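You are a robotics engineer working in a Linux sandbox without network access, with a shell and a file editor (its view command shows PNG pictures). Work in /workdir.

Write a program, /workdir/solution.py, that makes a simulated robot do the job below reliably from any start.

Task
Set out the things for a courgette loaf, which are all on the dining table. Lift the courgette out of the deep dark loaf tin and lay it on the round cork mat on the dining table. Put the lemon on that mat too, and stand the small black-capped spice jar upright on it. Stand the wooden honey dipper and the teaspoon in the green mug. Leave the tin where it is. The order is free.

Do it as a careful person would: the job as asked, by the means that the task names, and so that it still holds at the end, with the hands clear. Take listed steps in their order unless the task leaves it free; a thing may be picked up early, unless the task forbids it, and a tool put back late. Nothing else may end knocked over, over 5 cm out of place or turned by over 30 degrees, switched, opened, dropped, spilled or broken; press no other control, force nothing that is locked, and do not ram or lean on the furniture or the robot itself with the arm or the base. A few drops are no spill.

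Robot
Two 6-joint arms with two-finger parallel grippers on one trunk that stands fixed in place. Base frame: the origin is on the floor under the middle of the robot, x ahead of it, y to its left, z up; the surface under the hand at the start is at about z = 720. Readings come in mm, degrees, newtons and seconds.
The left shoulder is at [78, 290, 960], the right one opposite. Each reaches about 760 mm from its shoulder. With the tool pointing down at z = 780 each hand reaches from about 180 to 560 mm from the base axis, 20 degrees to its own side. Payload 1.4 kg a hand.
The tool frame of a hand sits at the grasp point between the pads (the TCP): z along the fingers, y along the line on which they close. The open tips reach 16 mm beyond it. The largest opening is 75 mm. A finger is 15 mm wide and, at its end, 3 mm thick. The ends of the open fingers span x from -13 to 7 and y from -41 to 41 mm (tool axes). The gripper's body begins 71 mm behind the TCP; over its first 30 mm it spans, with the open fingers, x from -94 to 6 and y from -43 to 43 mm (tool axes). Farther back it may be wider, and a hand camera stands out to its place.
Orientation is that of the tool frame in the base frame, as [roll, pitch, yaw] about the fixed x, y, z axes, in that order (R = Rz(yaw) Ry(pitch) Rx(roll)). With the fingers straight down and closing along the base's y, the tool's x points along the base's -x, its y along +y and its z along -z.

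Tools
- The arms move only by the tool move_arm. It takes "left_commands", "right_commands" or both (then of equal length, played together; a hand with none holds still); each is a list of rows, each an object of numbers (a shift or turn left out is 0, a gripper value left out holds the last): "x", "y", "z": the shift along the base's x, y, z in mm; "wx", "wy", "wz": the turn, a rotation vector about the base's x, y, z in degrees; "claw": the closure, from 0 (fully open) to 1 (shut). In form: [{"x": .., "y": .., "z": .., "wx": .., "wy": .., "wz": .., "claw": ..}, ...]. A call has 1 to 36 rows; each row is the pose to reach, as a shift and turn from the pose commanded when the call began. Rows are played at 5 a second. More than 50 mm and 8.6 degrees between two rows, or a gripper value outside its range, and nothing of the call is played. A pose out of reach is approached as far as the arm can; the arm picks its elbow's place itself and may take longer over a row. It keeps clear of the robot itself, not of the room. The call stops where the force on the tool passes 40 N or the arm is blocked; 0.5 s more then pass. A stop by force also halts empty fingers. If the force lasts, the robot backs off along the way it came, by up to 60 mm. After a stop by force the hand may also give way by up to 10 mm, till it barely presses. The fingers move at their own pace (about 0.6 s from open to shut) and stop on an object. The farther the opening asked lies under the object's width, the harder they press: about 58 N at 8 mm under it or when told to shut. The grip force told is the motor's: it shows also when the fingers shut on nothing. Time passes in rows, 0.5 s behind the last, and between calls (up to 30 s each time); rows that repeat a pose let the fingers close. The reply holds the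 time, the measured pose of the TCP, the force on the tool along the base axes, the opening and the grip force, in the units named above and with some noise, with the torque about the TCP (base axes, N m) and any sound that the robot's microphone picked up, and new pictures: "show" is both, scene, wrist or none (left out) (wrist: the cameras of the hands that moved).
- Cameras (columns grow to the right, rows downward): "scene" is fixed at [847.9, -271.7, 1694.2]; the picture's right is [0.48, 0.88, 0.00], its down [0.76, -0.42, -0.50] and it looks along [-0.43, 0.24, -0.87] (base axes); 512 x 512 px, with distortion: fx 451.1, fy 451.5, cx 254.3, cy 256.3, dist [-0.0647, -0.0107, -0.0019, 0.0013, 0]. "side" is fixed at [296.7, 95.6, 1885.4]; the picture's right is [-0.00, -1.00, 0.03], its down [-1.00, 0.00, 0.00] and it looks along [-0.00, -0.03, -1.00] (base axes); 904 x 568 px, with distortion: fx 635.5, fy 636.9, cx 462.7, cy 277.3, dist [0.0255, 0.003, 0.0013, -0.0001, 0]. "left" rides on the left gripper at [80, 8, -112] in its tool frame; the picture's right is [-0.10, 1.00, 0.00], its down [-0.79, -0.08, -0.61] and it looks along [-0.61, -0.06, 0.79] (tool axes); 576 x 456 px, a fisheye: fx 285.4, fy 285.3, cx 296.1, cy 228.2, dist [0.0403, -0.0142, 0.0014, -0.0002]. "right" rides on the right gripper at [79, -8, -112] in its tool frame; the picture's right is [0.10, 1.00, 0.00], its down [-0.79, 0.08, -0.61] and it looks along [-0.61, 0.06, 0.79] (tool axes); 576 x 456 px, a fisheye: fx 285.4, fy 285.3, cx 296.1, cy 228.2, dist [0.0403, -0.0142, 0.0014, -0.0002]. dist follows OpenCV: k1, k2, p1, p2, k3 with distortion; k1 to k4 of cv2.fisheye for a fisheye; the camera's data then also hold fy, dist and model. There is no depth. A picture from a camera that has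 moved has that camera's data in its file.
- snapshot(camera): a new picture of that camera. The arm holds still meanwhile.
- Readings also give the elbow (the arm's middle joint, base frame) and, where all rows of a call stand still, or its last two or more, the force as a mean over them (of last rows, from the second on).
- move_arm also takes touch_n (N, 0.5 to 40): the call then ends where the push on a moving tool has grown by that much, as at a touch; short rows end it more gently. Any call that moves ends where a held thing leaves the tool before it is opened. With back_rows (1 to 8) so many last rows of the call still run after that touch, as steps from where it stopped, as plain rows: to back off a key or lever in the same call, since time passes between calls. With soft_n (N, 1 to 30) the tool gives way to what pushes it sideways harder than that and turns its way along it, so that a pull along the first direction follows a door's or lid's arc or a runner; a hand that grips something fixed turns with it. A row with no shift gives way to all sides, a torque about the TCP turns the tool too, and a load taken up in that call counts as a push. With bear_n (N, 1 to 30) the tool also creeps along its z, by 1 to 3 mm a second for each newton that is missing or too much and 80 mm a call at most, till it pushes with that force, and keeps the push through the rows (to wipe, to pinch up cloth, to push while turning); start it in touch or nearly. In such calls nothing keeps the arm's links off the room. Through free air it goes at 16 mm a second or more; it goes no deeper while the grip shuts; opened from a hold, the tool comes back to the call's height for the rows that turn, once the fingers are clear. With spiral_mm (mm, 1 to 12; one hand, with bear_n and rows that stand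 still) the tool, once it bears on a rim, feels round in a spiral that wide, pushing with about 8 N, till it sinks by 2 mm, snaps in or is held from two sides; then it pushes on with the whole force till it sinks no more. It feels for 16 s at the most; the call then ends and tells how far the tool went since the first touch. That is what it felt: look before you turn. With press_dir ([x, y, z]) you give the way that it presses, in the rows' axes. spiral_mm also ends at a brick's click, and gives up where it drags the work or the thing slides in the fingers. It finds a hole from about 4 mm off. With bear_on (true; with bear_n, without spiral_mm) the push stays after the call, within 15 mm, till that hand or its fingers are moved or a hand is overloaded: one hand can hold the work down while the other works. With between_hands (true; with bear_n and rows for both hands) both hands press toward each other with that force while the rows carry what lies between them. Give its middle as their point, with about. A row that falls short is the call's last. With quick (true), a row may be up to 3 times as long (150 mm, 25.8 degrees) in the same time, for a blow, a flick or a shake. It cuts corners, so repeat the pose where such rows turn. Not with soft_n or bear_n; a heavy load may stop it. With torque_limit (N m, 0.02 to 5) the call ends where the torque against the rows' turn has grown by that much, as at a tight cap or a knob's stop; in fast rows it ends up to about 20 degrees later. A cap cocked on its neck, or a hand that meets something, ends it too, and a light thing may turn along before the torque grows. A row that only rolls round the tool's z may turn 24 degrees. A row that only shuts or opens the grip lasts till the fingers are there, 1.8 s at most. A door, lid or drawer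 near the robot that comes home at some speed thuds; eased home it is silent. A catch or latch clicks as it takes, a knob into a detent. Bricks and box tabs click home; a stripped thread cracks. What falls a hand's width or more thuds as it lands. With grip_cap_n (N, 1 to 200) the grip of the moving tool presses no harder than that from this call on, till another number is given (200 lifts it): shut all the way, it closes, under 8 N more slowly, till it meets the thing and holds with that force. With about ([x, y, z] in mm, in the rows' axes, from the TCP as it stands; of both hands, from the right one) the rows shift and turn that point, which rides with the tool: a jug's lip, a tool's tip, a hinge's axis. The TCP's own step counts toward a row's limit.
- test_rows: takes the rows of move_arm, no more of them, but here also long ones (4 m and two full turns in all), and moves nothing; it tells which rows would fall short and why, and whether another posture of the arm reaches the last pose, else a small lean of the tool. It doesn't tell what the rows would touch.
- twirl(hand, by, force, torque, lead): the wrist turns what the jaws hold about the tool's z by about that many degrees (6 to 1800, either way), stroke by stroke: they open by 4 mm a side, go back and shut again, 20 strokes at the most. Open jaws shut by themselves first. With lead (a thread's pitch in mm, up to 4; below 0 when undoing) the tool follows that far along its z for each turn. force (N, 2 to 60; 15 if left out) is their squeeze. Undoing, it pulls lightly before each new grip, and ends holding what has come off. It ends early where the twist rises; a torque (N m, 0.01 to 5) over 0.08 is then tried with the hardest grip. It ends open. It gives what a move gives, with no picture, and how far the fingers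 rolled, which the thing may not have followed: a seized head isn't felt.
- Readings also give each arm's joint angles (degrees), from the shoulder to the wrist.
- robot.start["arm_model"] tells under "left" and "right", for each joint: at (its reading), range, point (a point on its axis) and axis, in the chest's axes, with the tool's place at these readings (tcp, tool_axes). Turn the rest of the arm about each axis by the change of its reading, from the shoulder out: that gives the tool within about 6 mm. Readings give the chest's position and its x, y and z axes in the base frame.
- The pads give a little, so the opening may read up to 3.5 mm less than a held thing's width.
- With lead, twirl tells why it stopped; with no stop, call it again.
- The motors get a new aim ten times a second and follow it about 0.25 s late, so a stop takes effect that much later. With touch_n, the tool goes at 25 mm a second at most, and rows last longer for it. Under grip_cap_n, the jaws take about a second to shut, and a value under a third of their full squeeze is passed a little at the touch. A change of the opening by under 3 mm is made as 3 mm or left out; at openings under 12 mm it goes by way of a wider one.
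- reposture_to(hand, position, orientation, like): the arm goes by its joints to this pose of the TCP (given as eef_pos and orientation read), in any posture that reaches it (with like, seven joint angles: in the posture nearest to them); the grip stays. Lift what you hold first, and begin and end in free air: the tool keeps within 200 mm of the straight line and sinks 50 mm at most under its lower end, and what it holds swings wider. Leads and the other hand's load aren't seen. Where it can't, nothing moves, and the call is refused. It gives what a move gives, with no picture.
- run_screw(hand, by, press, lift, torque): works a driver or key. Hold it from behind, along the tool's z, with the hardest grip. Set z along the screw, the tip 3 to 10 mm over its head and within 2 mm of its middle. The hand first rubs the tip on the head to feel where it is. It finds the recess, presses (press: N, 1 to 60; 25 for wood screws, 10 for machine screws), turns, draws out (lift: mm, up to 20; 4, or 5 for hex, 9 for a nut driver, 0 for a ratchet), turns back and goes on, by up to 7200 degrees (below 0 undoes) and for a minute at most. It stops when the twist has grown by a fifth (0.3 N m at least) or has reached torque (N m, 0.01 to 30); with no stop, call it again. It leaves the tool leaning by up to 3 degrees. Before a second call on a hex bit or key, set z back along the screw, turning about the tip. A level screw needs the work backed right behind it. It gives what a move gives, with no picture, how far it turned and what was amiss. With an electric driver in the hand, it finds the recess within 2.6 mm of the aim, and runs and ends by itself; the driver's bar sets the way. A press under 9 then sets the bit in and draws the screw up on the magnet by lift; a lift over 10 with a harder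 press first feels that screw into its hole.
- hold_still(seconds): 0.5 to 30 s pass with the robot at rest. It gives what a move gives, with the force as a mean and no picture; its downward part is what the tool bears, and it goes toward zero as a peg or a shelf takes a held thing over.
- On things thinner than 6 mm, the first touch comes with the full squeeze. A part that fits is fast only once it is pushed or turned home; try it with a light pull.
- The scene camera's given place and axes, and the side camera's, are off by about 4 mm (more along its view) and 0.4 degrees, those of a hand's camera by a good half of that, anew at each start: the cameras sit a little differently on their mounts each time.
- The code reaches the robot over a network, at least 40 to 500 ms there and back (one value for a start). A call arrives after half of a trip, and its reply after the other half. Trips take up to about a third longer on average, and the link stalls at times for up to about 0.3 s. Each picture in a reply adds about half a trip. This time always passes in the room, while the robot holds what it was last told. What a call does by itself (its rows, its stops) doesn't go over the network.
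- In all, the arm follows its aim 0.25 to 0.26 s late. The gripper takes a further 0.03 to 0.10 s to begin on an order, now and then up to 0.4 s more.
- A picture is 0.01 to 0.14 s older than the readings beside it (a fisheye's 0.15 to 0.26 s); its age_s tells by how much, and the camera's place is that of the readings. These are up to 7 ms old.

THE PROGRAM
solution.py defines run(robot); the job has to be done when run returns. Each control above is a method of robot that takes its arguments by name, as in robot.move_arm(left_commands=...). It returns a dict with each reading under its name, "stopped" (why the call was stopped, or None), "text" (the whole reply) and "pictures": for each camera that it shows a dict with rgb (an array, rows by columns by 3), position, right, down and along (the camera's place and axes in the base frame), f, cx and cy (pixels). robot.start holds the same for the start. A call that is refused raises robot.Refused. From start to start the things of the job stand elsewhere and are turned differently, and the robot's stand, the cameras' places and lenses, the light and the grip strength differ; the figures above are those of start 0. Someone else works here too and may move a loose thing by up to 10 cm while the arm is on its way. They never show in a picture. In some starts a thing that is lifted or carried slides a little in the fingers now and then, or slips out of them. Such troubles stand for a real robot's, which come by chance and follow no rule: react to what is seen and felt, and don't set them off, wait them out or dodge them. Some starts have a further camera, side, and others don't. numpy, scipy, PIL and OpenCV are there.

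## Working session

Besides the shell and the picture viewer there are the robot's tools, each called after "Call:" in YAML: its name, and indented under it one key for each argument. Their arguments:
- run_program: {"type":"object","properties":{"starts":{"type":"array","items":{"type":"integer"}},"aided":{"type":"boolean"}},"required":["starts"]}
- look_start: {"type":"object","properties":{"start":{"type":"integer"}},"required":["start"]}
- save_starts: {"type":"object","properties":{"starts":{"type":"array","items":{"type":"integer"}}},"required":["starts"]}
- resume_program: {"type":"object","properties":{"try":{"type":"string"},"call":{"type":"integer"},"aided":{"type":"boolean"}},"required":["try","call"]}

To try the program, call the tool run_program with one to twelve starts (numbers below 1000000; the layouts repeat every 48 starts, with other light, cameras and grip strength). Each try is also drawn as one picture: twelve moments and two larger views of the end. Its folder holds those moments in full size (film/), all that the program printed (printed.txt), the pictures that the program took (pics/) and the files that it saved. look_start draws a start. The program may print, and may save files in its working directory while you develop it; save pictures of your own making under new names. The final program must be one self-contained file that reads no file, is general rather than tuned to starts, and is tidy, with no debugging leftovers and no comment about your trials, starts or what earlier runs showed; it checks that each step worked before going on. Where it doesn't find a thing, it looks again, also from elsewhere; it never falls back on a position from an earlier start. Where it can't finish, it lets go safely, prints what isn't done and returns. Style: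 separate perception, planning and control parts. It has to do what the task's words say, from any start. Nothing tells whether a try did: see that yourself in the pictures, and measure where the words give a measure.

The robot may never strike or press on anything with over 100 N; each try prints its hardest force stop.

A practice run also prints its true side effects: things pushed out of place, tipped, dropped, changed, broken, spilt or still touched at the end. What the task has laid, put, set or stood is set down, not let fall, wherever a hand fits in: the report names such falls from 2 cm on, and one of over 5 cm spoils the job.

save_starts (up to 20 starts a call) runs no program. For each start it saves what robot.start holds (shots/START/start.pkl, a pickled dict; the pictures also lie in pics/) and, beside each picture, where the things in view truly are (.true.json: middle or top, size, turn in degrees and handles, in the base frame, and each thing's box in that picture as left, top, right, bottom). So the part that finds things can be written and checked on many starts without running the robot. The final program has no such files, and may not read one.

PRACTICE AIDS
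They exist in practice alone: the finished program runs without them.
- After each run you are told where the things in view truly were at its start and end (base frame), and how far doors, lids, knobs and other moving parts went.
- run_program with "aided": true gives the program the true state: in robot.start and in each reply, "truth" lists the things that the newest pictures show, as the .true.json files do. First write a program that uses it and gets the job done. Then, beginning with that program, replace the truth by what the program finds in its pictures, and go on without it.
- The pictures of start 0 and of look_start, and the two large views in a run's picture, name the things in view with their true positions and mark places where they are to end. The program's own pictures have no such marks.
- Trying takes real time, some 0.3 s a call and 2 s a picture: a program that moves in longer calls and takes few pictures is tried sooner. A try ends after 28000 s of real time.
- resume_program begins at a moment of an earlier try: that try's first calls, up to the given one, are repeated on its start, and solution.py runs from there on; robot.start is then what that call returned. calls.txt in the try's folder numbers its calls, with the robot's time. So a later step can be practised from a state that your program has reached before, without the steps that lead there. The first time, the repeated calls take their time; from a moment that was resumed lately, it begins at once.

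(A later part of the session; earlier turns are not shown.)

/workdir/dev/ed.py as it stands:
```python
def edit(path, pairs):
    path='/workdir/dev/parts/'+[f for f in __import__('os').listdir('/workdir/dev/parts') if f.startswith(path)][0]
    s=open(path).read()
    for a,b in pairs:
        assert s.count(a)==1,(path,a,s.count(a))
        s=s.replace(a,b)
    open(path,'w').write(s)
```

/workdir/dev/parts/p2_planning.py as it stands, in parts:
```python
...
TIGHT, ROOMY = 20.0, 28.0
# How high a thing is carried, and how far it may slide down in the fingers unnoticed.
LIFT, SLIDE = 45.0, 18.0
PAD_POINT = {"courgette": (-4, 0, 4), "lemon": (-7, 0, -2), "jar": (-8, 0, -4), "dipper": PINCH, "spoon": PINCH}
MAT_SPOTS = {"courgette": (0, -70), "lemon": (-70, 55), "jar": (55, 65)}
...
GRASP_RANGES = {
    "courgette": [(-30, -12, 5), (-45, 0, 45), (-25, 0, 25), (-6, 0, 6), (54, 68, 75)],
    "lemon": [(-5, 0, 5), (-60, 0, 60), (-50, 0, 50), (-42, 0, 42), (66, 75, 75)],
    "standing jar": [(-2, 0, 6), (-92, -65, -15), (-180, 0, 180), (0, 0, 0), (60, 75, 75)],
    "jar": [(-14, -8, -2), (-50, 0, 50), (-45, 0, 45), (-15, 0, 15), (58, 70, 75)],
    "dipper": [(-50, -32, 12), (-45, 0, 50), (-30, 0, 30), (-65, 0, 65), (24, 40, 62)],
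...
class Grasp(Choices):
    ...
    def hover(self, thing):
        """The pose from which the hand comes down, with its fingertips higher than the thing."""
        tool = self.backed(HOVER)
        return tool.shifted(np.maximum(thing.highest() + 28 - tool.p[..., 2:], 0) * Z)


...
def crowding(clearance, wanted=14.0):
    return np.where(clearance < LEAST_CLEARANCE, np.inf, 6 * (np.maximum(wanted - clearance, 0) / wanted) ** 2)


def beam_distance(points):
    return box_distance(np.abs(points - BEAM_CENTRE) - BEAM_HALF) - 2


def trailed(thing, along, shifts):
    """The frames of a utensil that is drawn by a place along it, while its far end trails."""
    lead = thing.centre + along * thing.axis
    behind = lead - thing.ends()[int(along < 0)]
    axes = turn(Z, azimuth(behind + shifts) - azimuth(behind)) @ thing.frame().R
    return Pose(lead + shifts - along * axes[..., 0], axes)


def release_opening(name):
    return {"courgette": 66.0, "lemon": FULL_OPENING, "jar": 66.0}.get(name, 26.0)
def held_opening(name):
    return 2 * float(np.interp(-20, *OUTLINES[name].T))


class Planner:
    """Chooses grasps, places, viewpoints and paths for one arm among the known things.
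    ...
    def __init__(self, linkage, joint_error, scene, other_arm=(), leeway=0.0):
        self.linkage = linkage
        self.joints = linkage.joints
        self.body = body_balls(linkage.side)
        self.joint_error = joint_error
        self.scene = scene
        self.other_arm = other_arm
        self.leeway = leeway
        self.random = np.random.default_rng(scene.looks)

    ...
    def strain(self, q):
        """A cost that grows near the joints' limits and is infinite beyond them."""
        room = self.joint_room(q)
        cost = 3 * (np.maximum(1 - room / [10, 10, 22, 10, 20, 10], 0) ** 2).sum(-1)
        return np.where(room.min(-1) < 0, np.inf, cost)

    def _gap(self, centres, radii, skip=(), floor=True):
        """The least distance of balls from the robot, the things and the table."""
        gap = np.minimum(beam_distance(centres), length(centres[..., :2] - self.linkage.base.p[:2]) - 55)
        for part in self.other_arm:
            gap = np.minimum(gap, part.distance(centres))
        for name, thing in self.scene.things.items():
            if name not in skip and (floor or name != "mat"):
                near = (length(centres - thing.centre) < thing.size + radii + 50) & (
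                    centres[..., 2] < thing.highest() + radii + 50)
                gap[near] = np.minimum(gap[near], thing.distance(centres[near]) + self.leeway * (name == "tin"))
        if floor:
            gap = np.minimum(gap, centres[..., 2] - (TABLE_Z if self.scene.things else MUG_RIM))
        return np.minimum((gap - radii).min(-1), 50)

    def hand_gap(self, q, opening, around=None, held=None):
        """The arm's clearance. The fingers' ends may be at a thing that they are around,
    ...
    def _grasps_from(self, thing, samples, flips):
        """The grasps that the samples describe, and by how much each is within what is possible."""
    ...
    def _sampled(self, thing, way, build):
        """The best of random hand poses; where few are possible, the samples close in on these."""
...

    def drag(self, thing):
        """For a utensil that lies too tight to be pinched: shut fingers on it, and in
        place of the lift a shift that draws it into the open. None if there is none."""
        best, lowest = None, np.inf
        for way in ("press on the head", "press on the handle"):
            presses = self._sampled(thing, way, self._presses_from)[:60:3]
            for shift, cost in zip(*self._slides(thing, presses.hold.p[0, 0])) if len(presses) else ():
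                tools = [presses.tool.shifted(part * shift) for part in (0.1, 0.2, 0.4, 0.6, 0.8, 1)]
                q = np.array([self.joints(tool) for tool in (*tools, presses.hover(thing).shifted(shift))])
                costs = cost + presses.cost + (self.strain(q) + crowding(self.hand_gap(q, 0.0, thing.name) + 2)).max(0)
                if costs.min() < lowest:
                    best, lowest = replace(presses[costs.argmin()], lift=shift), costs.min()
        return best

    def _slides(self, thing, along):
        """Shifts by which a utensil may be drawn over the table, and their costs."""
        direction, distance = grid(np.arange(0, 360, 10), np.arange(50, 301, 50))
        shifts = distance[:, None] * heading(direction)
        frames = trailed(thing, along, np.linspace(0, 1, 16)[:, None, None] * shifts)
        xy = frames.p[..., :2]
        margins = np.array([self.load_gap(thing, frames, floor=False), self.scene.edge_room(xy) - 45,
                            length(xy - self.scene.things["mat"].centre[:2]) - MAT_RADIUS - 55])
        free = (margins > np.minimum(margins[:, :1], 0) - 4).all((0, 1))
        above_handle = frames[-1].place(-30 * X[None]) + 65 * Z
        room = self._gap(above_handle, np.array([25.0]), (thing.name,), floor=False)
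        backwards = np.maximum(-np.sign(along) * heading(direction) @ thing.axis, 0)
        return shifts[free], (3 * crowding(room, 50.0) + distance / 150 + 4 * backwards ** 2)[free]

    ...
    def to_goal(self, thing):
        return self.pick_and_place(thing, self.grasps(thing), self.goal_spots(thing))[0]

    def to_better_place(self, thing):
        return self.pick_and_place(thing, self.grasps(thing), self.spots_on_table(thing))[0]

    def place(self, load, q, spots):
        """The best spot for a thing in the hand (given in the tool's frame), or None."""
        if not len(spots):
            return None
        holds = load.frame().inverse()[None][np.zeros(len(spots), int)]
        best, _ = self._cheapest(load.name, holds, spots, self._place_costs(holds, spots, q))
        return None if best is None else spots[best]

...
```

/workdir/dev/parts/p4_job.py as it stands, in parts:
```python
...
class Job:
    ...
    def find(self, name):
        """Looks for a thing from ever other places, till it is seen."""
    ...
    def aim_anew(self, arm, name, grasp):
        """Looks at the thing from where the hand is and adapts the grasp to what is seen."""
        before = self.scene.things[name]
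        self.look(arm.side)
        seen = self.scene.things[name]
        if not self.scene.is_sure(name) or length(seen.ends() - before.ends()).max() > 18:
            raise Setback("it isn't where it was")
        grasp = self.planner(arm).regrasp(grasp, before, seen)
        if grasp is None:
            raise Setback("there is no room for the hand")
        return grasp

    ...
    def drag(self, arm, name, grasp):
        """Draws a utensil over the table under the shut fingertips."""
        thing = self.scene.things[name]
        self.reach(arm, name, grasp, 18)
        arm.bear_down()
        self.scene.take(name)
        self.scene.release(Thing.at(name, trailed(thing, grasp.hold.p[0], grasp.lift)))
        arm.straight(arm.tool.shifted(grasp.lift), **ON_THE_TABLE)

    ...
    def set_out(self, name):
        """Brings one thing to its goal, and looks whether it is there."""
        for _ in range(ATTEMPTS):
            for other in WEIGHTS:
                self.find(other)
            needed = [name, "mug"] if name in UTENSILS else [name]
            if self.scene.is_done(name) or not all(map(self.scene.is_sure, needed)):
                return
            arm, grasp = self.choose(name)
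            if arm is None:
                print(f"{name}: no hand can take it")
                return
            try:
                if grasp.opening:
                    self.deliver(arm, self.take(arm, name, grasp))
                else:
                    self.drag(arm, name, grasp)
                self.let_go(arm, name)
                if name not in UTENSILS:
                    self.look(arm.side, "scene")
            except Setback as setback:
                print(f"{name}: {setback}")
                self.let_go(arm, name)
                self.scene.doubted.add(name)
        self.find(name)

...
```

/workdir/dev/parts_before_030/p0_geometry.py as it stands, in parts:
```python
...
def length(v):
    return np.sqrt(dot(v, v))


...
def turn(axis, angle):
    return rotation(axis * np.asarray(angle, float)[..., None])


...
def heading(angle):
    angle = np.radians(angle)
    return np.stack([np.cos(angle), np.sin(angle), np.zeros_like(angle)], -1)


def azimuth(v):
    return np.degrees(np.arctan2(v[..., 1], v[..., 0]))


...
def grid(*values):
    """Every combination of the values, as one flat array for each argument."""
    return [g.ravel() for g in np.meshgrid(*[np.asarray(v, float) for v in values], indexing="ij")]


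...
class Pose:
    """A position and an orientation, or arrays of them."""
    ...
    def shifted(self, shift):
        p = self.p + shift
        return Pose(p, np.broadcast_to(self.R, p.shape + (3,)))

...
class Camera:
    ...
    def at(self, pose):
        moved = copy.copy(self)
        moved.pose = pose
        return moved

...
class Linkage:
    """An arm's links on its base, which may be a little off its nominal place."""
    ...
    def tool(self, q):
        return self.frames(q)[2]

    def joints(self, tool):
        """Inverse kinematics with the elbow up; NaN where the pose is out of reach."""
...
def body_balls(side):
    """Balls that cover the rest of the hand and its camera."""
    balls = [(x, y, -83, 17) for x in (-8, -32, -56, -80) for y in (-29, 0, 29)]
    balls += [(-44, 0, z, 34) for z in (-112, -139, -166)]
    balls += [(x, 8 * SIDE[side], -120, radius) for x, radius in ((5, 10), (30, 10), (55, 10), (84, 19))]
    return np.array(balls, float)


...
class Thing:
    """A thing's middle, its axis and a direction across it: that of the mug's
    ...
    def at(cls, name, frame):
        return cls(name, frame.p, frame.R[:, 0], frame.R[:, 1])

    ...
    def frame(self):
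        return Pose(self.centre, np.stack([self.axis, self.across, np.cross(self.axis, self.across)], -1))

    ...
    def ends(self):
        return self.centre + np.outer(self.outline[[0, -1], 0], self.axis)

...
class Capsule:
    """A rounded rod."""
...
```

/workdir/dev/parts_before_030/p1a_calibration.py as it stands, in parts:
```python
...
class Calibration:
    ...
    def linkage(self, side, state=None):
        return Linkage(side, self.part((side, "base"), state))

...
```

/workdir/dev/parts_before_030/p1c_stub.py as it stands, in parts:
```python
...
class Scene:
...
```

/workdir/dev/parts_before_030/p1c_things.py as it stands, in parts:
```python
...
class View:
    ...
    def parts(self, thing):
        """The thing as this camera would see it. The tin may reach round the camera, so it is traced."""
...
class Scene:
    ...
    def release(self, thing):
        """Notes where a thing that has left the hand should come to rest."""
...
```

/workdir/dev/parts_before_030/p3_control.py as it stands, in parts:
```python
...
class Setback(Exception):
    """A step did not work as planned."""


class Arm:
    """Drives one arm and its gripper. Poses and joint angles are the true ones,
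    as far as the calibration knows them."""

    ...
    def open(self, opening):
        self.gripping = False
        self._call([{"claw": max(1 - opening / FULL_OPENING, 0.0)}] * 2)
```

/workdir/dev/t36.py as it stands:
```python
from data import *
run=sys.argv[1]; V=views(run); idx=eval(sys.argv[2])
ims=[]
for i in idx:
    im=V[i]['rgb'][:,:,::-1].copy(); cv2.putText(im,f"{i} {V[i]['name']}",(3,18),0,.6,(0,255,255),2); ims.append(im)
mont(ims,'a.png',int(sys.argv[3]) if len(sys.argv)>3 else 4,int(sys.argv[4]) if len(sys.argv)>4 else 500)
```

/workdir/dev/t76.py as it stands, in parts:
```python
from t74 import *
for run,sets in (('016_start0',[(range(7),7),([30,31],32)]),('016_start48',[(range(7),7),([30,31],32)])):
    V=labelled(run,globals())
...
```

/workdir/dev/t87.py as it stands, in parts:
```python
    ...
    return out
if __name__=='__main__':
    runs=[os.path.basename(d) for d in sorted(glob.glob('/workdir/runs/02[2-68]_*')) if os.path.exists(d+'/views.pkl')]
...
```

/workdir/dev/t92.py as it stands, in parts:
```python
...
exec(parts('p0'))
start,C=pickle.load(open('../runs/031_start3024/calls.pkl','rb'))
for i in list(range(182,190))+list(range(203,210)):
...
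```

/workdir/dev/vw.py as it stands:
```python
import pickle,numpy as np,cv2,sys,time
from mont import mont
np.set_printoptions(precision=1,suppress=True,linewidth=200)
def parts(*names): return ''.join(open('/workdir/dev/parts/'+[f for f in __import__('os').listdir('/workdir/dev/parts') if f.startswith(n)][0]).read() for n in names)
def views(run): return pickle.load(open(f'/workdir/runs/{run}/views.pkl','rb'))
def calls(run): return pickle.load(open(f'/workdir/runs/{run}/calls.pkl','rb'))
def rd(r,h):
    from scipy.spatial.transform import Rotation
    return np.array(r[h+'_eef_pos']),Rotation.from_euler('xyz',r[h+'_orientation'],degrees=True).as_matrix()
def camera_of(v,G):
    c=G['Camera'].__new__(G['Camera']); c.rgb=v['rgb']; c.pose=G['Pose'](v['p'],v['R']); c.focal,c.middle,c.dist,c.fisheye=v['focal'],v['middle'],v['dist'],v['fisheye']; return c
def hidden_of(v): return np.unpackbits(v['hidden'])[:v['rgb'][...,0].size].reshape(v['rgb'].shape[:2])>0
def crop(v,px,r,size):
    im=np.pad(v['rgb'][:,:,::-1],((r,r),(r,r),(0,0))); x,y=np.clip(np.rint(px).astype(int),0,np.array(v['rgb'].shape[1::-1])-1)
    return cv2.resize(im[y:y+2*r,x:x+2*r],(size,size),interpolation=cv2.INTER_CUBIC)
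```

```bash
cd /workdir/dev; cp -r parts parts_before_032; cat ed.py; python3 - <<'E'
from ed import edit
edit('p2',[
('''    def drag(self, thing):
        """For a utensil that lies too tight to be pinched: shut fingers on it, and in
        place of the lift a shift that draws it into the open. None if there is none."""
        best, lowest = None, np.inf
        for way in ("press on the head", "press on the handle"):
            presses = self._sampled(thing, way, self._presses_from)[:60:3]
            for shift, cost in zip(*self._slides(thing, presses.hold.p[0, 0])) if len(presses) else ():
                tools = [presses.tool.shifted(part * shift) for part in (0.1, 0.2, 0.4, 0.6, 0.8, 1)]
                q = np.array([self.joints(tool) for tool in (*tools, presses.hover(thing).shifted(shift))])
                costs = cost + presses.cost + (self.strain(q) + crowding(self.hand_gap(q, 0.0, thing.name) + 2)).max(0)
                if costs.min() < lowest:
                    best, lowest = replace(presses[costs.argmin()], lift=shift), costs.min()
        return best

    def _slides(self, thing, along):
        """Shifts by which a utensil may be drawn over the table, and their costs."""
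        direction, distance = grid(np.arange(0, 360, 10), np.arange(50, 301, 50))
        shifts = distance[:, None] * heading(direction)
        frames = trailed(thing, along, np.linspace(0, 1, 16)[:, None, None] * shifts)
''','''    def pull_out(self, thing):
        """For a utensil that lies too tight to be lifted: a pinch, with a low way into the open for its lift."""
        return self._drawn(thing, [thing.name], self._grasps_from, SKIM * Z)

    def drag(self, thing):
        """For one that can't even be pinched: shut fingers on it, which draw it over the table."""
        return self._drawn(thing, ["press on the head", "press on the handle"], self._presses_from, 0 * Z)

    def _drawn(self, thing, ways, build, rise):
        """The best hand pose on a utensil, with the shift that brings this into the open; or None."""
        best, lowest, pinched = None, np.inf, rise.any()
        for way in ways:
            grasps = self._sampled(thing, way, build)[:60:3]
            for shift, cost in zip(*self._slides(thing, grasps.hold.p[0, 0], pinched)) if len(grasps) else ():
                tools = [grasps.tool.shifted(rise + part * shift) for part in (0, 0.1, 0.2, 0.4, 0.6, 0.8, 1)]
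                q = np.array([self.joints(tool) for tool in (*tools, grasps.hover(thing).shifted(shift))])
                gap = self.hand_gap(q, pinched * held_opening(thing.name), thing.name)
                costs = cost + grasps.cost + (self.strain(q) + crowding(gap + 2)).max(0)
                if costs.min() < lowest:
                    best, lowest = replace(grasps[costs.argmin()], lift=rise + shift), costs.min()
        return best

    def _slides(self, thing, along, pinched):
        """Shifts by which a utensil may be drawn by a place along it, and their costs."""
        direction, distance = grid(np.arange(0, 360, 10), np.arange(50, 301, 50))
        shifts = distance[:, None] * heading(direction)
        steps = np.linspace(0, 1, 16)[:, None, None] * shifts
        frames = thing.frame().shifted(steps) if pinched else trailed(thing, along, steps)
'''),
('''        backwards = np.maximum(-np.sign(along) * heading(direction) @ thing.axis, 0)
''','''        backwards = 0 if pinched else np.maximum(-np.sign(along) * heading(direction) @ thing.axis, 0)
'''),
('''# How high a thing is carried, and how far it may slide down in the fingers unnoticed.
LIFT, SLIDE = 45.0, 18.0
''','''# How high a thing is carried, also from under something, and how far it may slide in the fingers unnoticed.
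LIFT, SKIM, SLIDE = 45.0, 10.0, 18.0
'''),
('''        gap = np.minimum(beam_distance(centres), length(centres[..., :2] - self.linkage.base.p[:2]) - 55)
        for part in self.other_arm:
''','''        gap = beam_distance(centres)
        for part in (self.column, *self.other_arm):
'''),
('''        self.body = body_balls(linkage.side)
''','''        self.body = body_balls(linkage.side)
        self.column = Capsule(linkage.base.p - 100 * Z, linkage.base.p + 100 * Z, 55)
'''),
])
E
cat > t93.py <<'E'
from data import *
import re
exec(parts('p0','p1a','p1b','p1c_th','p2'))
np.set_printoptions(precision=1,suppress=True,linewidth=220)
class Cal:
    v=None
    def part(s,k): return s.v[k]
    def edge_room(s,xy): return s.v['table'][2]-length(xy-s.v['table'][:2])
def setup(V,i,side='left',leeway=0.):
    cal=Cal(); cal.v=v=V[i]; sc=Scene(cal); sc.things={k:Thing(**t) for k,t in v['things'].items()}
    return Planner(Linkage(side,v['arms'][side]['base']),np.zeros(6),sc,[],leeway),sc
if __name__=='__main__':
  for run,idx in (('016_start0',[131]),('016_start26',[42]),('021_start48',[48]),('024_start122',[50]),('026_start144',[49]),('031_start3024',[58,61,65,68,73,75,76,79])):
    V=views(run)
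    for i in idx:
        P,sc=setup(V,i)
        if 'spoon' not in sc.things: continue
        th=sc.things['spoon']; t=time.time(); n=len(P._sampled(th,'spoon',P._grasps_from)); g=P.pull_out(th)
        print(run,i,th.centre[:2],round(float(azimuth(th.axis))),'tin',sc.things['tin'].centre[:2],round(float(azimuth(sc.things['tin'].axis))),'pinches',n,*(('none',) if g is None else (round(float(g.cost),1),g.hold.p,g.hold.R[0]*100,g.tool.R[:,2]*100,round(float(g.opening)),g.lift)),'t %.1f'%(time.time()-t))
E
python3 t93.py
```

```text
def edit(path, pairs):
    path='/workdir/dev/parts/'+[f for f in __import__('os').listdir('/workdir/dev/parts') if f.startswith(path)][0]
    s=open(path).read()
    for a,b in pairs:
        assert s.count(a)==1,(path,a,s.count(a))
        s=s.replace(a,b)
    open(path,'w').write(s)
016_start0 131 [199.9 100. ] -1 tin [319.  115.1] 90 pinches 0 none t 2.0
016_start26 42 [222.  206.7] -86 tin [321.5 160.8] 90 pinches 0 none t 1.9
021_start48 48 [200.1 102.4] 0 tin [323.5 119.5] 90 pinches 0 none t 1.9
024_start122 50 [220.7 201.6] -83 tin [321.4 157.3] 91 pinches 0 none t 1.8
026_start144 49 [200.3 101.7] 0 tin [322.2 112.5] 90 pinches 0 none t 1.9
031_start3024 58 [202.5 103.2] 1 tin [323.9 116.5] 91 pinches 0 none t 1.9
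031_start3024 61 [ 219.4 -121.9] -69 tin [323.9 116.5] 91 pinches 500 2.2 [-21.8   2.   11.8] [-100.     0.    -0.6] [-15.9  -6.5 -98.5] 33 [43.3 25.  10. ] t 0.9
031_start3024 65 [201.4  67.5] -17 tin [323.7 116.9] 90 pinches 0 none t 1.8
031_start3024 68 [235.2 -70. ] -57 tin [323.7 116.9] 90 pinches 500 2.3 [-24.6   2.3  11.9] [-100.    -0.     0.1] [-16.5  -8.9 -98.2] 32 [ 25.  -43.3  10. ] t 1.0
031_start3024 73 [205.6  25.5] 4 tin [323.8 116.5] 90 pinches 0 none t 1.9
031_start3024 75 [200.7  27.3] 11 tin [323.8 116.5] 90 pinches 0 none t 1.9
031_start3024 76 [199.4  27.2] 13 tin [323.8 116.5] 90 pinches 0 none t 1.9
031_start3024 79 [200.7  25.7] 10 tin [323.9 116.4] 90 pinches 0 none t 1.9
```

```bash
cd /workdir/dev; cat > t94.py <<'E'
from t93 import *
for run,idx in (('016_start26',[42]),('024_start122',[50]),('026_start144',[49]),('031_start3024',[58,65,76])):
    V=views(run)
    for i in idx:
        P,sc=setup(V,i); th=sc.things['spoon']; g=P.drag(th)
        print(run,i,th.centre[:2],round(float(azimuth(th.axis))),*(('none',) if g is None else (round(float(g.cost),1),g.hold.p,'p',g.tool.p,'x',g.tool.R[:,0]*100,'y',g.tool.R[:,1]*100,'z',g.tool.R[:,2]*100,g.lift)))
        low,best,high=np.array(GRASP_RANGES['spoon'],float).T; high[0]=50; low[0]=-60
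        s=np.random.default_rng(0).uniform(low,high,(20000,5)); f=np.random.default_rng(1).integers(0,2,len(s))
        for it in range(6):
            gs,m=P._grasps_from(th,s,f); o=np.argsort(-m)[:100].repeat(20); k=o[0]
            if it==5: print('   best margin',m[k].round(1),s[k],f[k],'x',gs.tool.R[k,:,0]*100,'z',gs.tool.R[k,:,2]*100)
            j=0.04*(high-low)*np.random.default_rng(it).normal(size=(len(o),5)); j[::20]=0; s,f=np.clip(s[o]+j,low,high),f[o]
E
python3 t94.py; python3 t36.py 031_start3024 "[57,58,59,60,64,65,66,67,69]" 3 480
```

```text
016_start26 42 [222.  206.7] -86 3.5 [44.2  0.6  9.2] p [226.1 162.6 735.8] x [ -7.3  98.6 -14.8] y [99.6  6.4 -6.6] z [ -5.5 -15.2 -98.7] [  -0. -250.    0.]
   best margin -3.5 [-31.3 -13.2  -5.7 -11.7  20. ] 0 x [-14.5 -96.3 -22.8] z [ -6.6  23.9 -96.9]
024_start122 50 [220.7 201.6] -83 2.1 [-63.7   0.8  10.1] p [214.8 264.6 736.7] x [-20.3 -81.7  54. ] y [-95.3  29.2   8.4] z [-22.6 -49.7 -83.8] [17.4 98.5  0. ]
   best margin -3.9 [-28.1 -10.4  -6.4 -10.   20. ] 0 x [ -7.7 -98.1 -18. ] z [ -9.8  18.7 -97.7]
026_start144 49 [200.3 101.7] 0 2.4 [18.2  0.2  9.1] p [225.6 108.6 735.7] x [ -0.7  95.8 -28.8] y [100.    0.1  -1.9] z [ -1.8 -28.8 -95.7] [  -0. -300.    0.]
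   best margin -3.6 [ 50.  -26.9  -6.4  65.   62. ] 0 x [ 42.1  78.8 -45. ] z [-10.1 -45.2 -88.6]
031_start3024 58 [202.5 103.2] 1 2.2 [29.9 -0.3  9. ] p [225.3 110.7 735.7] x [ -1.9  94.6 -32.4] y [99.9  0.9 -3.4] z [ -2.9 -32.4 -94.6] [  -0. -300.    0.]
   best margin -3.5 [ 50.  -26.9  -6.6  65.   62. ] 0 x [ 41.7  79.  -44.9] z [ -9.5 -45.4 -88.6]
031_start3024 65 [201.4  67.5] -17 1.9 [18.9  0.5  9.1] p [225.3  66.8 735.8] x [-16.1  95.2 -26.2] y [98.7 15.3 -5.1] z [ -0.8 -26.7 -96.4] [  -0. -250.    0.]
   best margin -1.1 [-16.2  18.7 -23.  -65.   27. ] 1 x [-26.   92.  -29.4] z [-32.  -37.  -87.2]
031_start3024 76 [199.4  27.2] 13 1.8 [29.4 -0.6  9.2] p [223.2  38.1 735.8] x [ -2.8  98.8 -15.1] y [99.8  1.9 -6.1] z [ -5.7 -15.2 -98.7] [  0. 250.   0.]
   best margin -3.3 [-20.6 -25.3  21.7  65.   24. ] 0 x [  3.4  91.7 -39.8] z [-41.7 -34.9 -84. ]
```

View /workdir/dev/a.png

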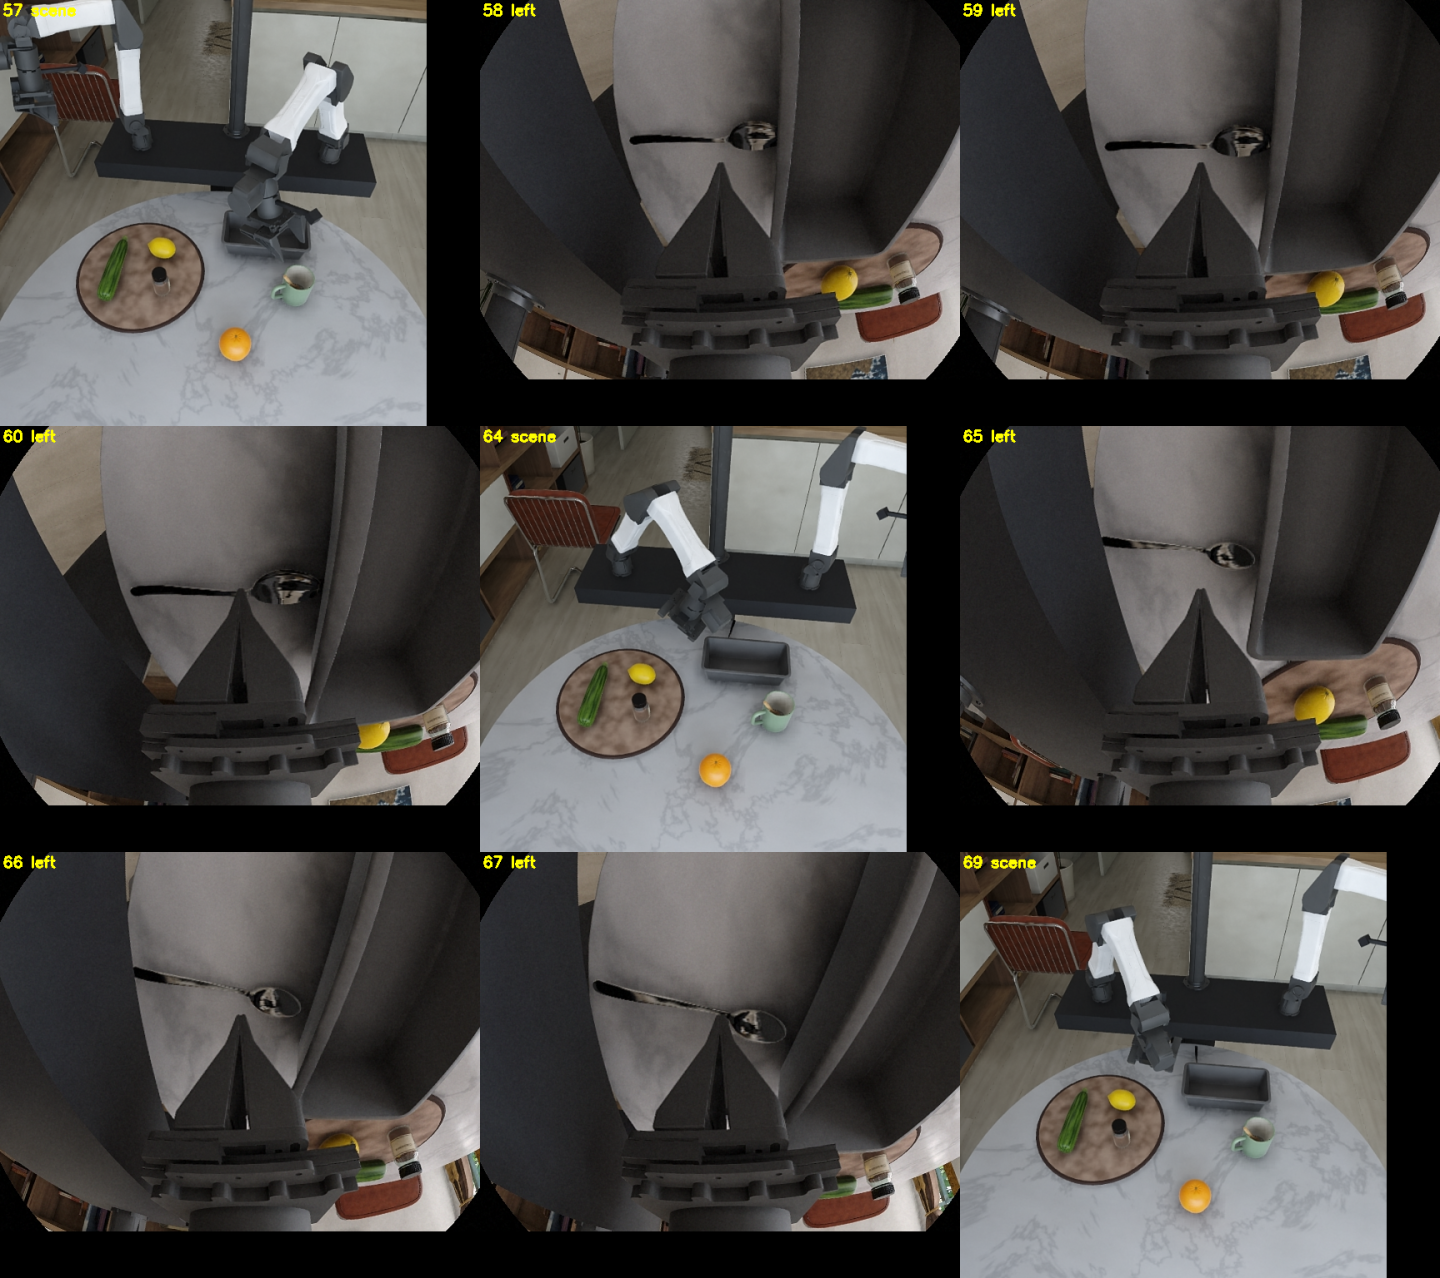

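```bash
cd /workdir/dev; cp parts_before_032/p2_planning.py parts/; python3 - <<'E'
from ed import edit
edit('p2',[
('''        gap = np.minimum(beam_distance(centres), length(centres[..., :2] - self.linkage.base.p[:2]) - 55)
        for part in self.other_arm:
''','''        gap = beam_distance(centres)
        for part in (self.column, *self.other_arm):
'''),
('''        self.body = body_balls(linkage.side)
''','''        self.body = body_balls(linkage.side)
        self.column = Capsule(linkage.base.p - 100 * Z, linkage.base.p + 100 * Z, 55)
'''),
])
E
cat > t92.py <<'E'
from data import *
import sys,pickle
exec(parts('p0'))
for run in ('016_start0','016_start26','021_start48','024_start122','026_start144','031_start3024'):
    start,C=calls(run); V=views(run)
    for i,(k,a,r) in enumerate(C):
        rows=a.get('left_commands')
        if k=='move_arm' and rows and 'bear_n' in a and abs(rows[-1].get('y',0))>50:
            p0=np.array(C[i-1][2]['left_eef_pos']); pp=np.array(C[i-2][2]['left_eef_pos'])
            before=[v for v in V if v['call']<=i][-1]; after=[v for v in V if v['call']>i]
            s=before['things']['spoon']; t=Linkage('left',before['arms']['left']['base']).tool(before['arms']['left']['q'])
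            seen=[v['things']['spoon'] for v in after if 'spoon' in v['things'] and 'spoon' not in v['doubted']|v['unseen']][0]
            print(run,i,'above',pp,'down',p0,'end',r['left_eef_pos'],r['left_contact_force'],'| spoon',s['centre'][:2],round(float(azimuth(s['axis']))),'->',seen['centre'][:2],round(float(azimuth(seen['axis']))),'tip',t.place(np.array([[-1,0,16.]]))[0])
E
python3 t92.py
```

```text
Traceback (most recent call last):
  File "/workdir/dev/t92.py", line 9, in <module>
    p0=np.array(C[i-1][2]['left_eef_pos']); pp=np.array(C[i-2][2]['left_eef_pos'])
                                                        ~~~~~~~~~^^^^^^^^^^^^^^^^
KeyError: 'left_eef_pos'
```

```bash
cd /workdir/dev; sed -i "s/; pp=np.array(C\[i-2\]\[2\]\['left_eef_pos'\])/; pp=np.array([c[2]['left_eef_pos'] for c in C[:i-1] if c[0]=='move_arm'][-1])/" t92.py; python3 t92.py
```

```text
016_start0 320 above [222.2  98.3 755.1] down [222.3  98.  751. ] end [223.6, -144.8, 755.4] [-1.7, 6.9, 5.2] | spoon [200.6  99.2] -1 -> [ 207.6 -146.2] -1 tip [221.3 100.8 737.7]
016_start26 126 above [218.5 162.5 755.9] down [219.2 162.2 750.4] end [211.5, -78.9, 745.8] [-1.4, 7.0, 5.6] | spoon [220.7 207.2] -85 -> [216.9   0.8] -84 tip [222.7 175.6 736.9]
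021_start48 153 above [228.3 100.4 756.6] down [228.  100.7 750.6] end [226.6, -130.0, 754.9] [-0.9, 7.1, 4.9] | spoon [198.8 103. ] -1 -> [ 206.4 -150.8] -2 tip [229.  105.5 737. ]
024_start122 140 above [211.4 265.5 750. ] down [208.8 264.  733.8] end [217.2, 352.5, 732.4] [-0.7, -4.1, 5.7] | spoon [221.1 198. ] -85 -> [235.  299.1] -85 tip [213.5 251.6 740.4]
026_start144 140 above [224.8 101.4 754.9] down [224.9 101.1 750.5] end [221.2, -145.4, 754.6] [-2.3, 8.6, 6.5] | spoon [198.8 100.7] -1 -> [ 201.9 -141.2] 1 tip [224.6 104.  738. ]
031_start3024 186 above [221.6  98.7 756.3] down [221.   99.  750.6] end [214.0, -112.1, 740.5] [-1.6, 9.9, 6.7] | spoon [199.4 103.3] 0 -> [201.4  67.5] -17 tip [219.9 106.2 737.5]
031_start3024 207 above [216.8  60.4 757.5] down [216.7  60.8 745.1] end [233.2, -58.8, 740.0] [-1.4, 7.8, 5.6] | spoon [194.9  68.5] -5 -> [206.9  25.4] -2 tip [217.   69.1 738. ]
```

```bash
cd /workdir/dev; python3 - <<'E'
from ed import edit
edit('p2',[
('''def trailed(thing, along, shifts):
    """The frames of a utensil that is drawn by a place along it, while its far end trails."""
    lead = thing.centre + along * thing.axis
    behind = lead - thing.ends()[int(along < 0)]
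    axes = turn(Z, azimuth(behind + shifts) - azimuth(behind)) @ thing.frame().R
    return Pose(lead + shifts - along * axes[..., 0], axes)


''',''),
('''zip(*self._slides(thing, presses.hold.p[0, 0]))''','''zip(*self._slides(thing))'''),
('''    def _slides(self, thing, along):''','''    def _slides(self, thing):'''),
('''        frames = trailed(thing, along, np.linspace(0, 1, 16)[:, None, None] * shifts)
''','''        frames = thing.frame().shifted(np.linspace(0, 1, 16)[:, None, None] * shifts)
'''),
('''        backwards = np.maximum(-np.sign(along) * heading(direction) @ thing.axis, 0)
        return shifts[free], (3 * crowding(room, 50.0) + distance / 150 + 4 * backwards ** 2)[free]
''','''        return shifts[free], (3 * crowding(room, 50.0) + distance / 150)[free]
'''),
])
edit('p3',[('''    """A step did not work as planned."""
''','''    """A step did not work as planned."""


class Outdated(Setback):
    """A plan doesn't fit what has just been seen."""
''')])
edit('p4',[
('''            raise Setback("it isn't where it was")
        grasp =''','''            raise Outdated("it isn't where it was")
        grasp ='''),
('''raise Setback("there is no room for the hand")''','''raise Outdated("there is no room for the hand")'''),
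('''        self.scene.release(Thing.at(name, trailed(thing, grasp.hold.p[0], grasp.lift)))
''','''        self.scene.release(replace(thing, centre=thing.centre + grasp.lift))
'''),
('''                self.scene.doubted.add(name)
        self.find(name)''','''                if not isinstance(setback, Outdated):
                    self.scene.doubted.add(name)
        self.find(name)'''),
])
E
cat > t94.py <<'E'
from t93 import *
for run,idx in (('016_start0',[131]),('016_start26',[42]),('024_start122',[50]),('026_start144',[49]),('031_start3024',[58,65,66,73,76])):
    V=views(run)
    for i in idx:
        P,sc=setup(V,i); th=sc.things['spoon']; t=time.time(); g=P.drag(th)
        print(run,i,th.centre[:2],round(float(azimuth(th.axis))),*(('none',) if g is None else (round(float(g.cost),1),g.hold.p,'p',g.tool.p,'x',g.tool.R[:,0]*100,'z',g.tool.R[:,2]*100,g.lift)),round(time.time()-t,1))
        if g is not None:
            sc.things['spoon']=n=replace(th,centre=th.centre+g.lift); print('    then',P.to_goal(n) is not None, P.to_better_place(n) is not None)
E
python3 t94.py; cat t87.py; grep -n "jar\|SETBACK" ../runs/031_start3066/log.txt | cut -c1-200 | head -60
```

```text
016_start0 131 [199.9 100. ] -1 none 3.2
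016_start26 42 [222.  206.7] -86 3.5 [44.2  0.6  9.2] p [226.1 162.6 735.8] x [ -7.3  98.6 -14.8] z [ -5.5 -15.2 -98.7] [  -0. -250.    0.] 3.2
    then True True
024_start122 50 [220.7 201.6] -83 2.1 [-63.7   0.8  10.1] p [214.8 264.6 736.7] x [-20.3 -81.7  54. ] z [-22.6 -49.7 -83.8] [17.4 98.5  0. ] 3.2
    then True True
026_start144 49 [200.3 101.7] 0 none 2.6
031_start3024 58 [202.5 103.2] 1 none 2.5
031_start3024 65 [201.4  67.5] -17 none 2.8
031_start3024 66 [197.4  67.5] -9 none 2.6
031_start3024 73 [205.6  25.5] 4 2.5 [26.2  0.4  9.7] p [228.6  29.8 736.3] x [-8.2 98.4 15.7] z [  2.7  15.9 -98.7] [ 34.2 -94.    0. ] 2.9
    then False True
031_start3024 76 [199.4  27.2] 13 none 2.5
# phantoms: best search quality for a utensil that is in the mug; and qualities where it lies on the table
import sys
from data import *
import multiprocessing as mp
def src(d,*names): return ''.join(open(f'/workdir/dev/{d}/'+[f for f in os.listdir('/workdir/dev/'+d) if f.startswith(n)][0]).read() for n in names)
exec(src(sys.argv[1],'p0','p1a','p1b','p1c_th'))
cv2.setNumThreads(1)
class Cal:
    v=None
    def part(s,k): return s.v[k]
    def edge_room(s,xy): return s.v['table'][2]-length(xy-s.v['table'][:2])
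def rebuild(V,idx,after):
    cal=Cal(); cal.v=V[after]; sc=Scene(cal); vs=[]
    sc.things={k:Thing(**t) for k,t in V[after]['things'].items()}; sc.doubted=set(V[after]['doubted'])
    for i in idx:
        v=V[i]; view=View(v['name'],camera_of(v,globals()),hidden_of(v),cal)
        m=view.marble&(sum(view.parts(t) for t in sc.things.values() if t.name!='mat')==0)
        if m.sum()<3000: return None,None
        view.white=bare_marble(v['rgb'],m)[1]; vs.append(view)
    return sc,vs
def best(sc,name,vs):
    known=[sc._known(v,name,None) for v in vs]
    things=[sc.settled(t) for t in guesses(name,vs,known,sc.calibration.part('table'))]
    ms=[sc._match(t,vs,None,starts=SWERVES,steps=(5.,)) for t in things if sc._has_room(t,25)]
    b=max((m for m in ms if m and sc._has_room(m.thing,8)),key=lambda m:m.merit,default=None)
    b=b and sc._match(sc.settled(b.thing),vs,None,starts=SCATTER)
    return b if b and b.shares.max()>.6 else None
def one(run):
    V=views(run); out=[]; name=sys.argv[2]
    looks={}
    for i,v in enumerate(V): looks.setdefault(v['look'],[]).append(i)
    n=0
    for k,idx in looks.items():
        after=min(idx[-1]+1,len(V)-1)
        if name not in V[after]['things'] or name in V[after]['doubted'] or any(a['load'] for a in V[idx[0]]['arms'].values()) or V[idx[-1]]['name']!='scene' and k>0: continue
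        th=Thing(**V[after]['things'][name]); mug=th.axis[2]<-.5
        sc,vs=rebuild(V,idx,after)
        if sc is None: continue
        b=best(sc,name,vs)
        out.append((run,idx[0],bool(mug),b.quality if b else 0.,float(length(b.thing.centre-th.centre)) if b else 999.,b.thing.centre if b else None))
    return out
if __name__=='__main__':
    runs=[os.path.basename(d) for d in sorted(glob.glob('/workdir/runs/02[2-68]_*')) if os.path.exists(d+'/views.pkl')]
    with mp.Pool(os.cpu_count()) as p: R=sum(p.map(one,runs,1),[])
    pickle.dump(R,open(f'ph_{sys.argv[1]}_{sys.argv[2]}.pkl','wb'))
    M=[r for r in R if r[2]]; T=[r for r in R if not r[2]]
    print('in mug',len(M),'top phantoms',[(r[0],r[1],round(r[3],2),r[5]) for r in sorted(M,key=lambda r:-r[3])[:8]])
    print('on table',len(T),'found',sum(r[3]>FOUND and r[4]<20 for r in T),'wrong',[(r[0],r[1],round(r[3],2),r[5]) for r in T if r[3]>FOUND and r[4]>=20],'survey misses',[(r[0],round(r[3],2)) for r in T if r[1]==0 and not(r[3]>FOUND and r[4]<20)])
67:c67 v24 jar right grasps 500 spots 888 cost 0.4 hold [-7.5 -1.8 -3.6] axis [-59.4  -0.  -80.5] open 75.0
70:c69 v25   look right doubted ['jar']
71:c69 v25 SETBACK it isn't where it was
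75:c73 v27   look right scene doubted ['jar']
79:c76 v29   look right scene doubted ['jar']
82:c79 v30   look scene doubted ['jar']
87:c83 v32   look right scene doubted ['jar']
94:c88 v34   look left scene doubted ['jar']
98:c91 v36   look left scene doubted ['jar']
102:c94 v38   look left scene doubted ['jar']
109:c99 v40   look right scene doubted ['jar']
119:c105 v42 jar right grasps 500 spots 888 cost 7.7 hold [-4.3  5.1 12.2] axis [-83.7   0.  -54.7] open 68.6
123:c108 v43   look right doubted ['jar']
124:c108 v43 SETBACK it isn't where it was
128:c112 v45   look right scene doubted ['jar']
132:c115 v47   look right scene doubted ['jar']
135:c118 v48   look scene doubted ['jar']
140:c122 v50   look right scene doubted ['jar']
147:c127 v52   look left scene doubted ['jar']
151:c130 v54   look left scene doubted ['jar']
158:c134 v56 jar right grasps 352 spots 888 cost 0.2 hold [-8.3 -4.4 -0.1] axis [-56.   -0.  -82.9] open 73.9
162:c137 v57   look right doubted ['jar']
163:c137 v57 SETBACK it isn't where it was
167:c141 v59   look right scene doubted ['jar']
171:c144 v61   look right scene doubted ['jar']
174:c146 v62   look scene doubted ['jar']
179:c150 v64   look right scene doubted ['jar']
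186:c155 v66   look left scene doubted ['jar']
190:c158 v68   look left scene doubted ['jar']
194:c161 v70   look left scene doubted ['jar']
201:c166 v72   look right scene doubted ['jar']
208:c171 v74   look left scene doubted ['jar']
215:c176 v76   look right scene doubted ['jar']
222:c181 v78   look left scene doubted ['jar']
226:c184 v80   look left scene doubted ['jar']
234:c189 v82 jar right grasps 345 spots 888 cost 0.2 hold [-8.1 -4.4 -2. ] axis [-51.2  -0.  -85.9] open 75.0
238:c191 v83 SETBACK it isn't where it was
242:c195 v85   look right scene doubted ['jar']
246:c198 v87   look right scene doubted ['jar']
249:c200 v88   look scene doubted ['jar']
254:c204 v90   look right scene doubted ['jar']
261:c209 v92   look left scene doubted ['jar']
265:c212 v94   look left scene doubted ['jar']
269:c215 v96   look left scene doubted ['jar']
276:c220 v98   look right scene doubted ['jar']
283:c226 v100   look left scene doubted ['jar']
291:c232 v102 jar right grasps 500 spots 888 cost 0.2 hold [-7.6 -2.1 -4.3] axis [-51.3  -0.  -85.8] open 74.6
295:c234 v103 SETBACK it isn't where it was
299:c238 v105   look right scene doubted ['jar']
303:c241 v107   look right scene doubted ['jar']
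306:c244 v108   look scene doubted ['jar']
311:c248 v110   look right scene doubted ['jar']
318:c253 v112   look left scene doubted ['jar']
322:c256 v114   look left scene doubted ['jar']
326:c259 v116   look left scene doubted ['jar']
333:c264 v118   look right scene doubted ['jar']
344:c271 v121   look left doubted ['jar']
346:c273 v122   look left doubted ['jar']
348:c275 v123   look left doubted ['jar']
351:c281 v125   look left scene doubted ['jar']
```

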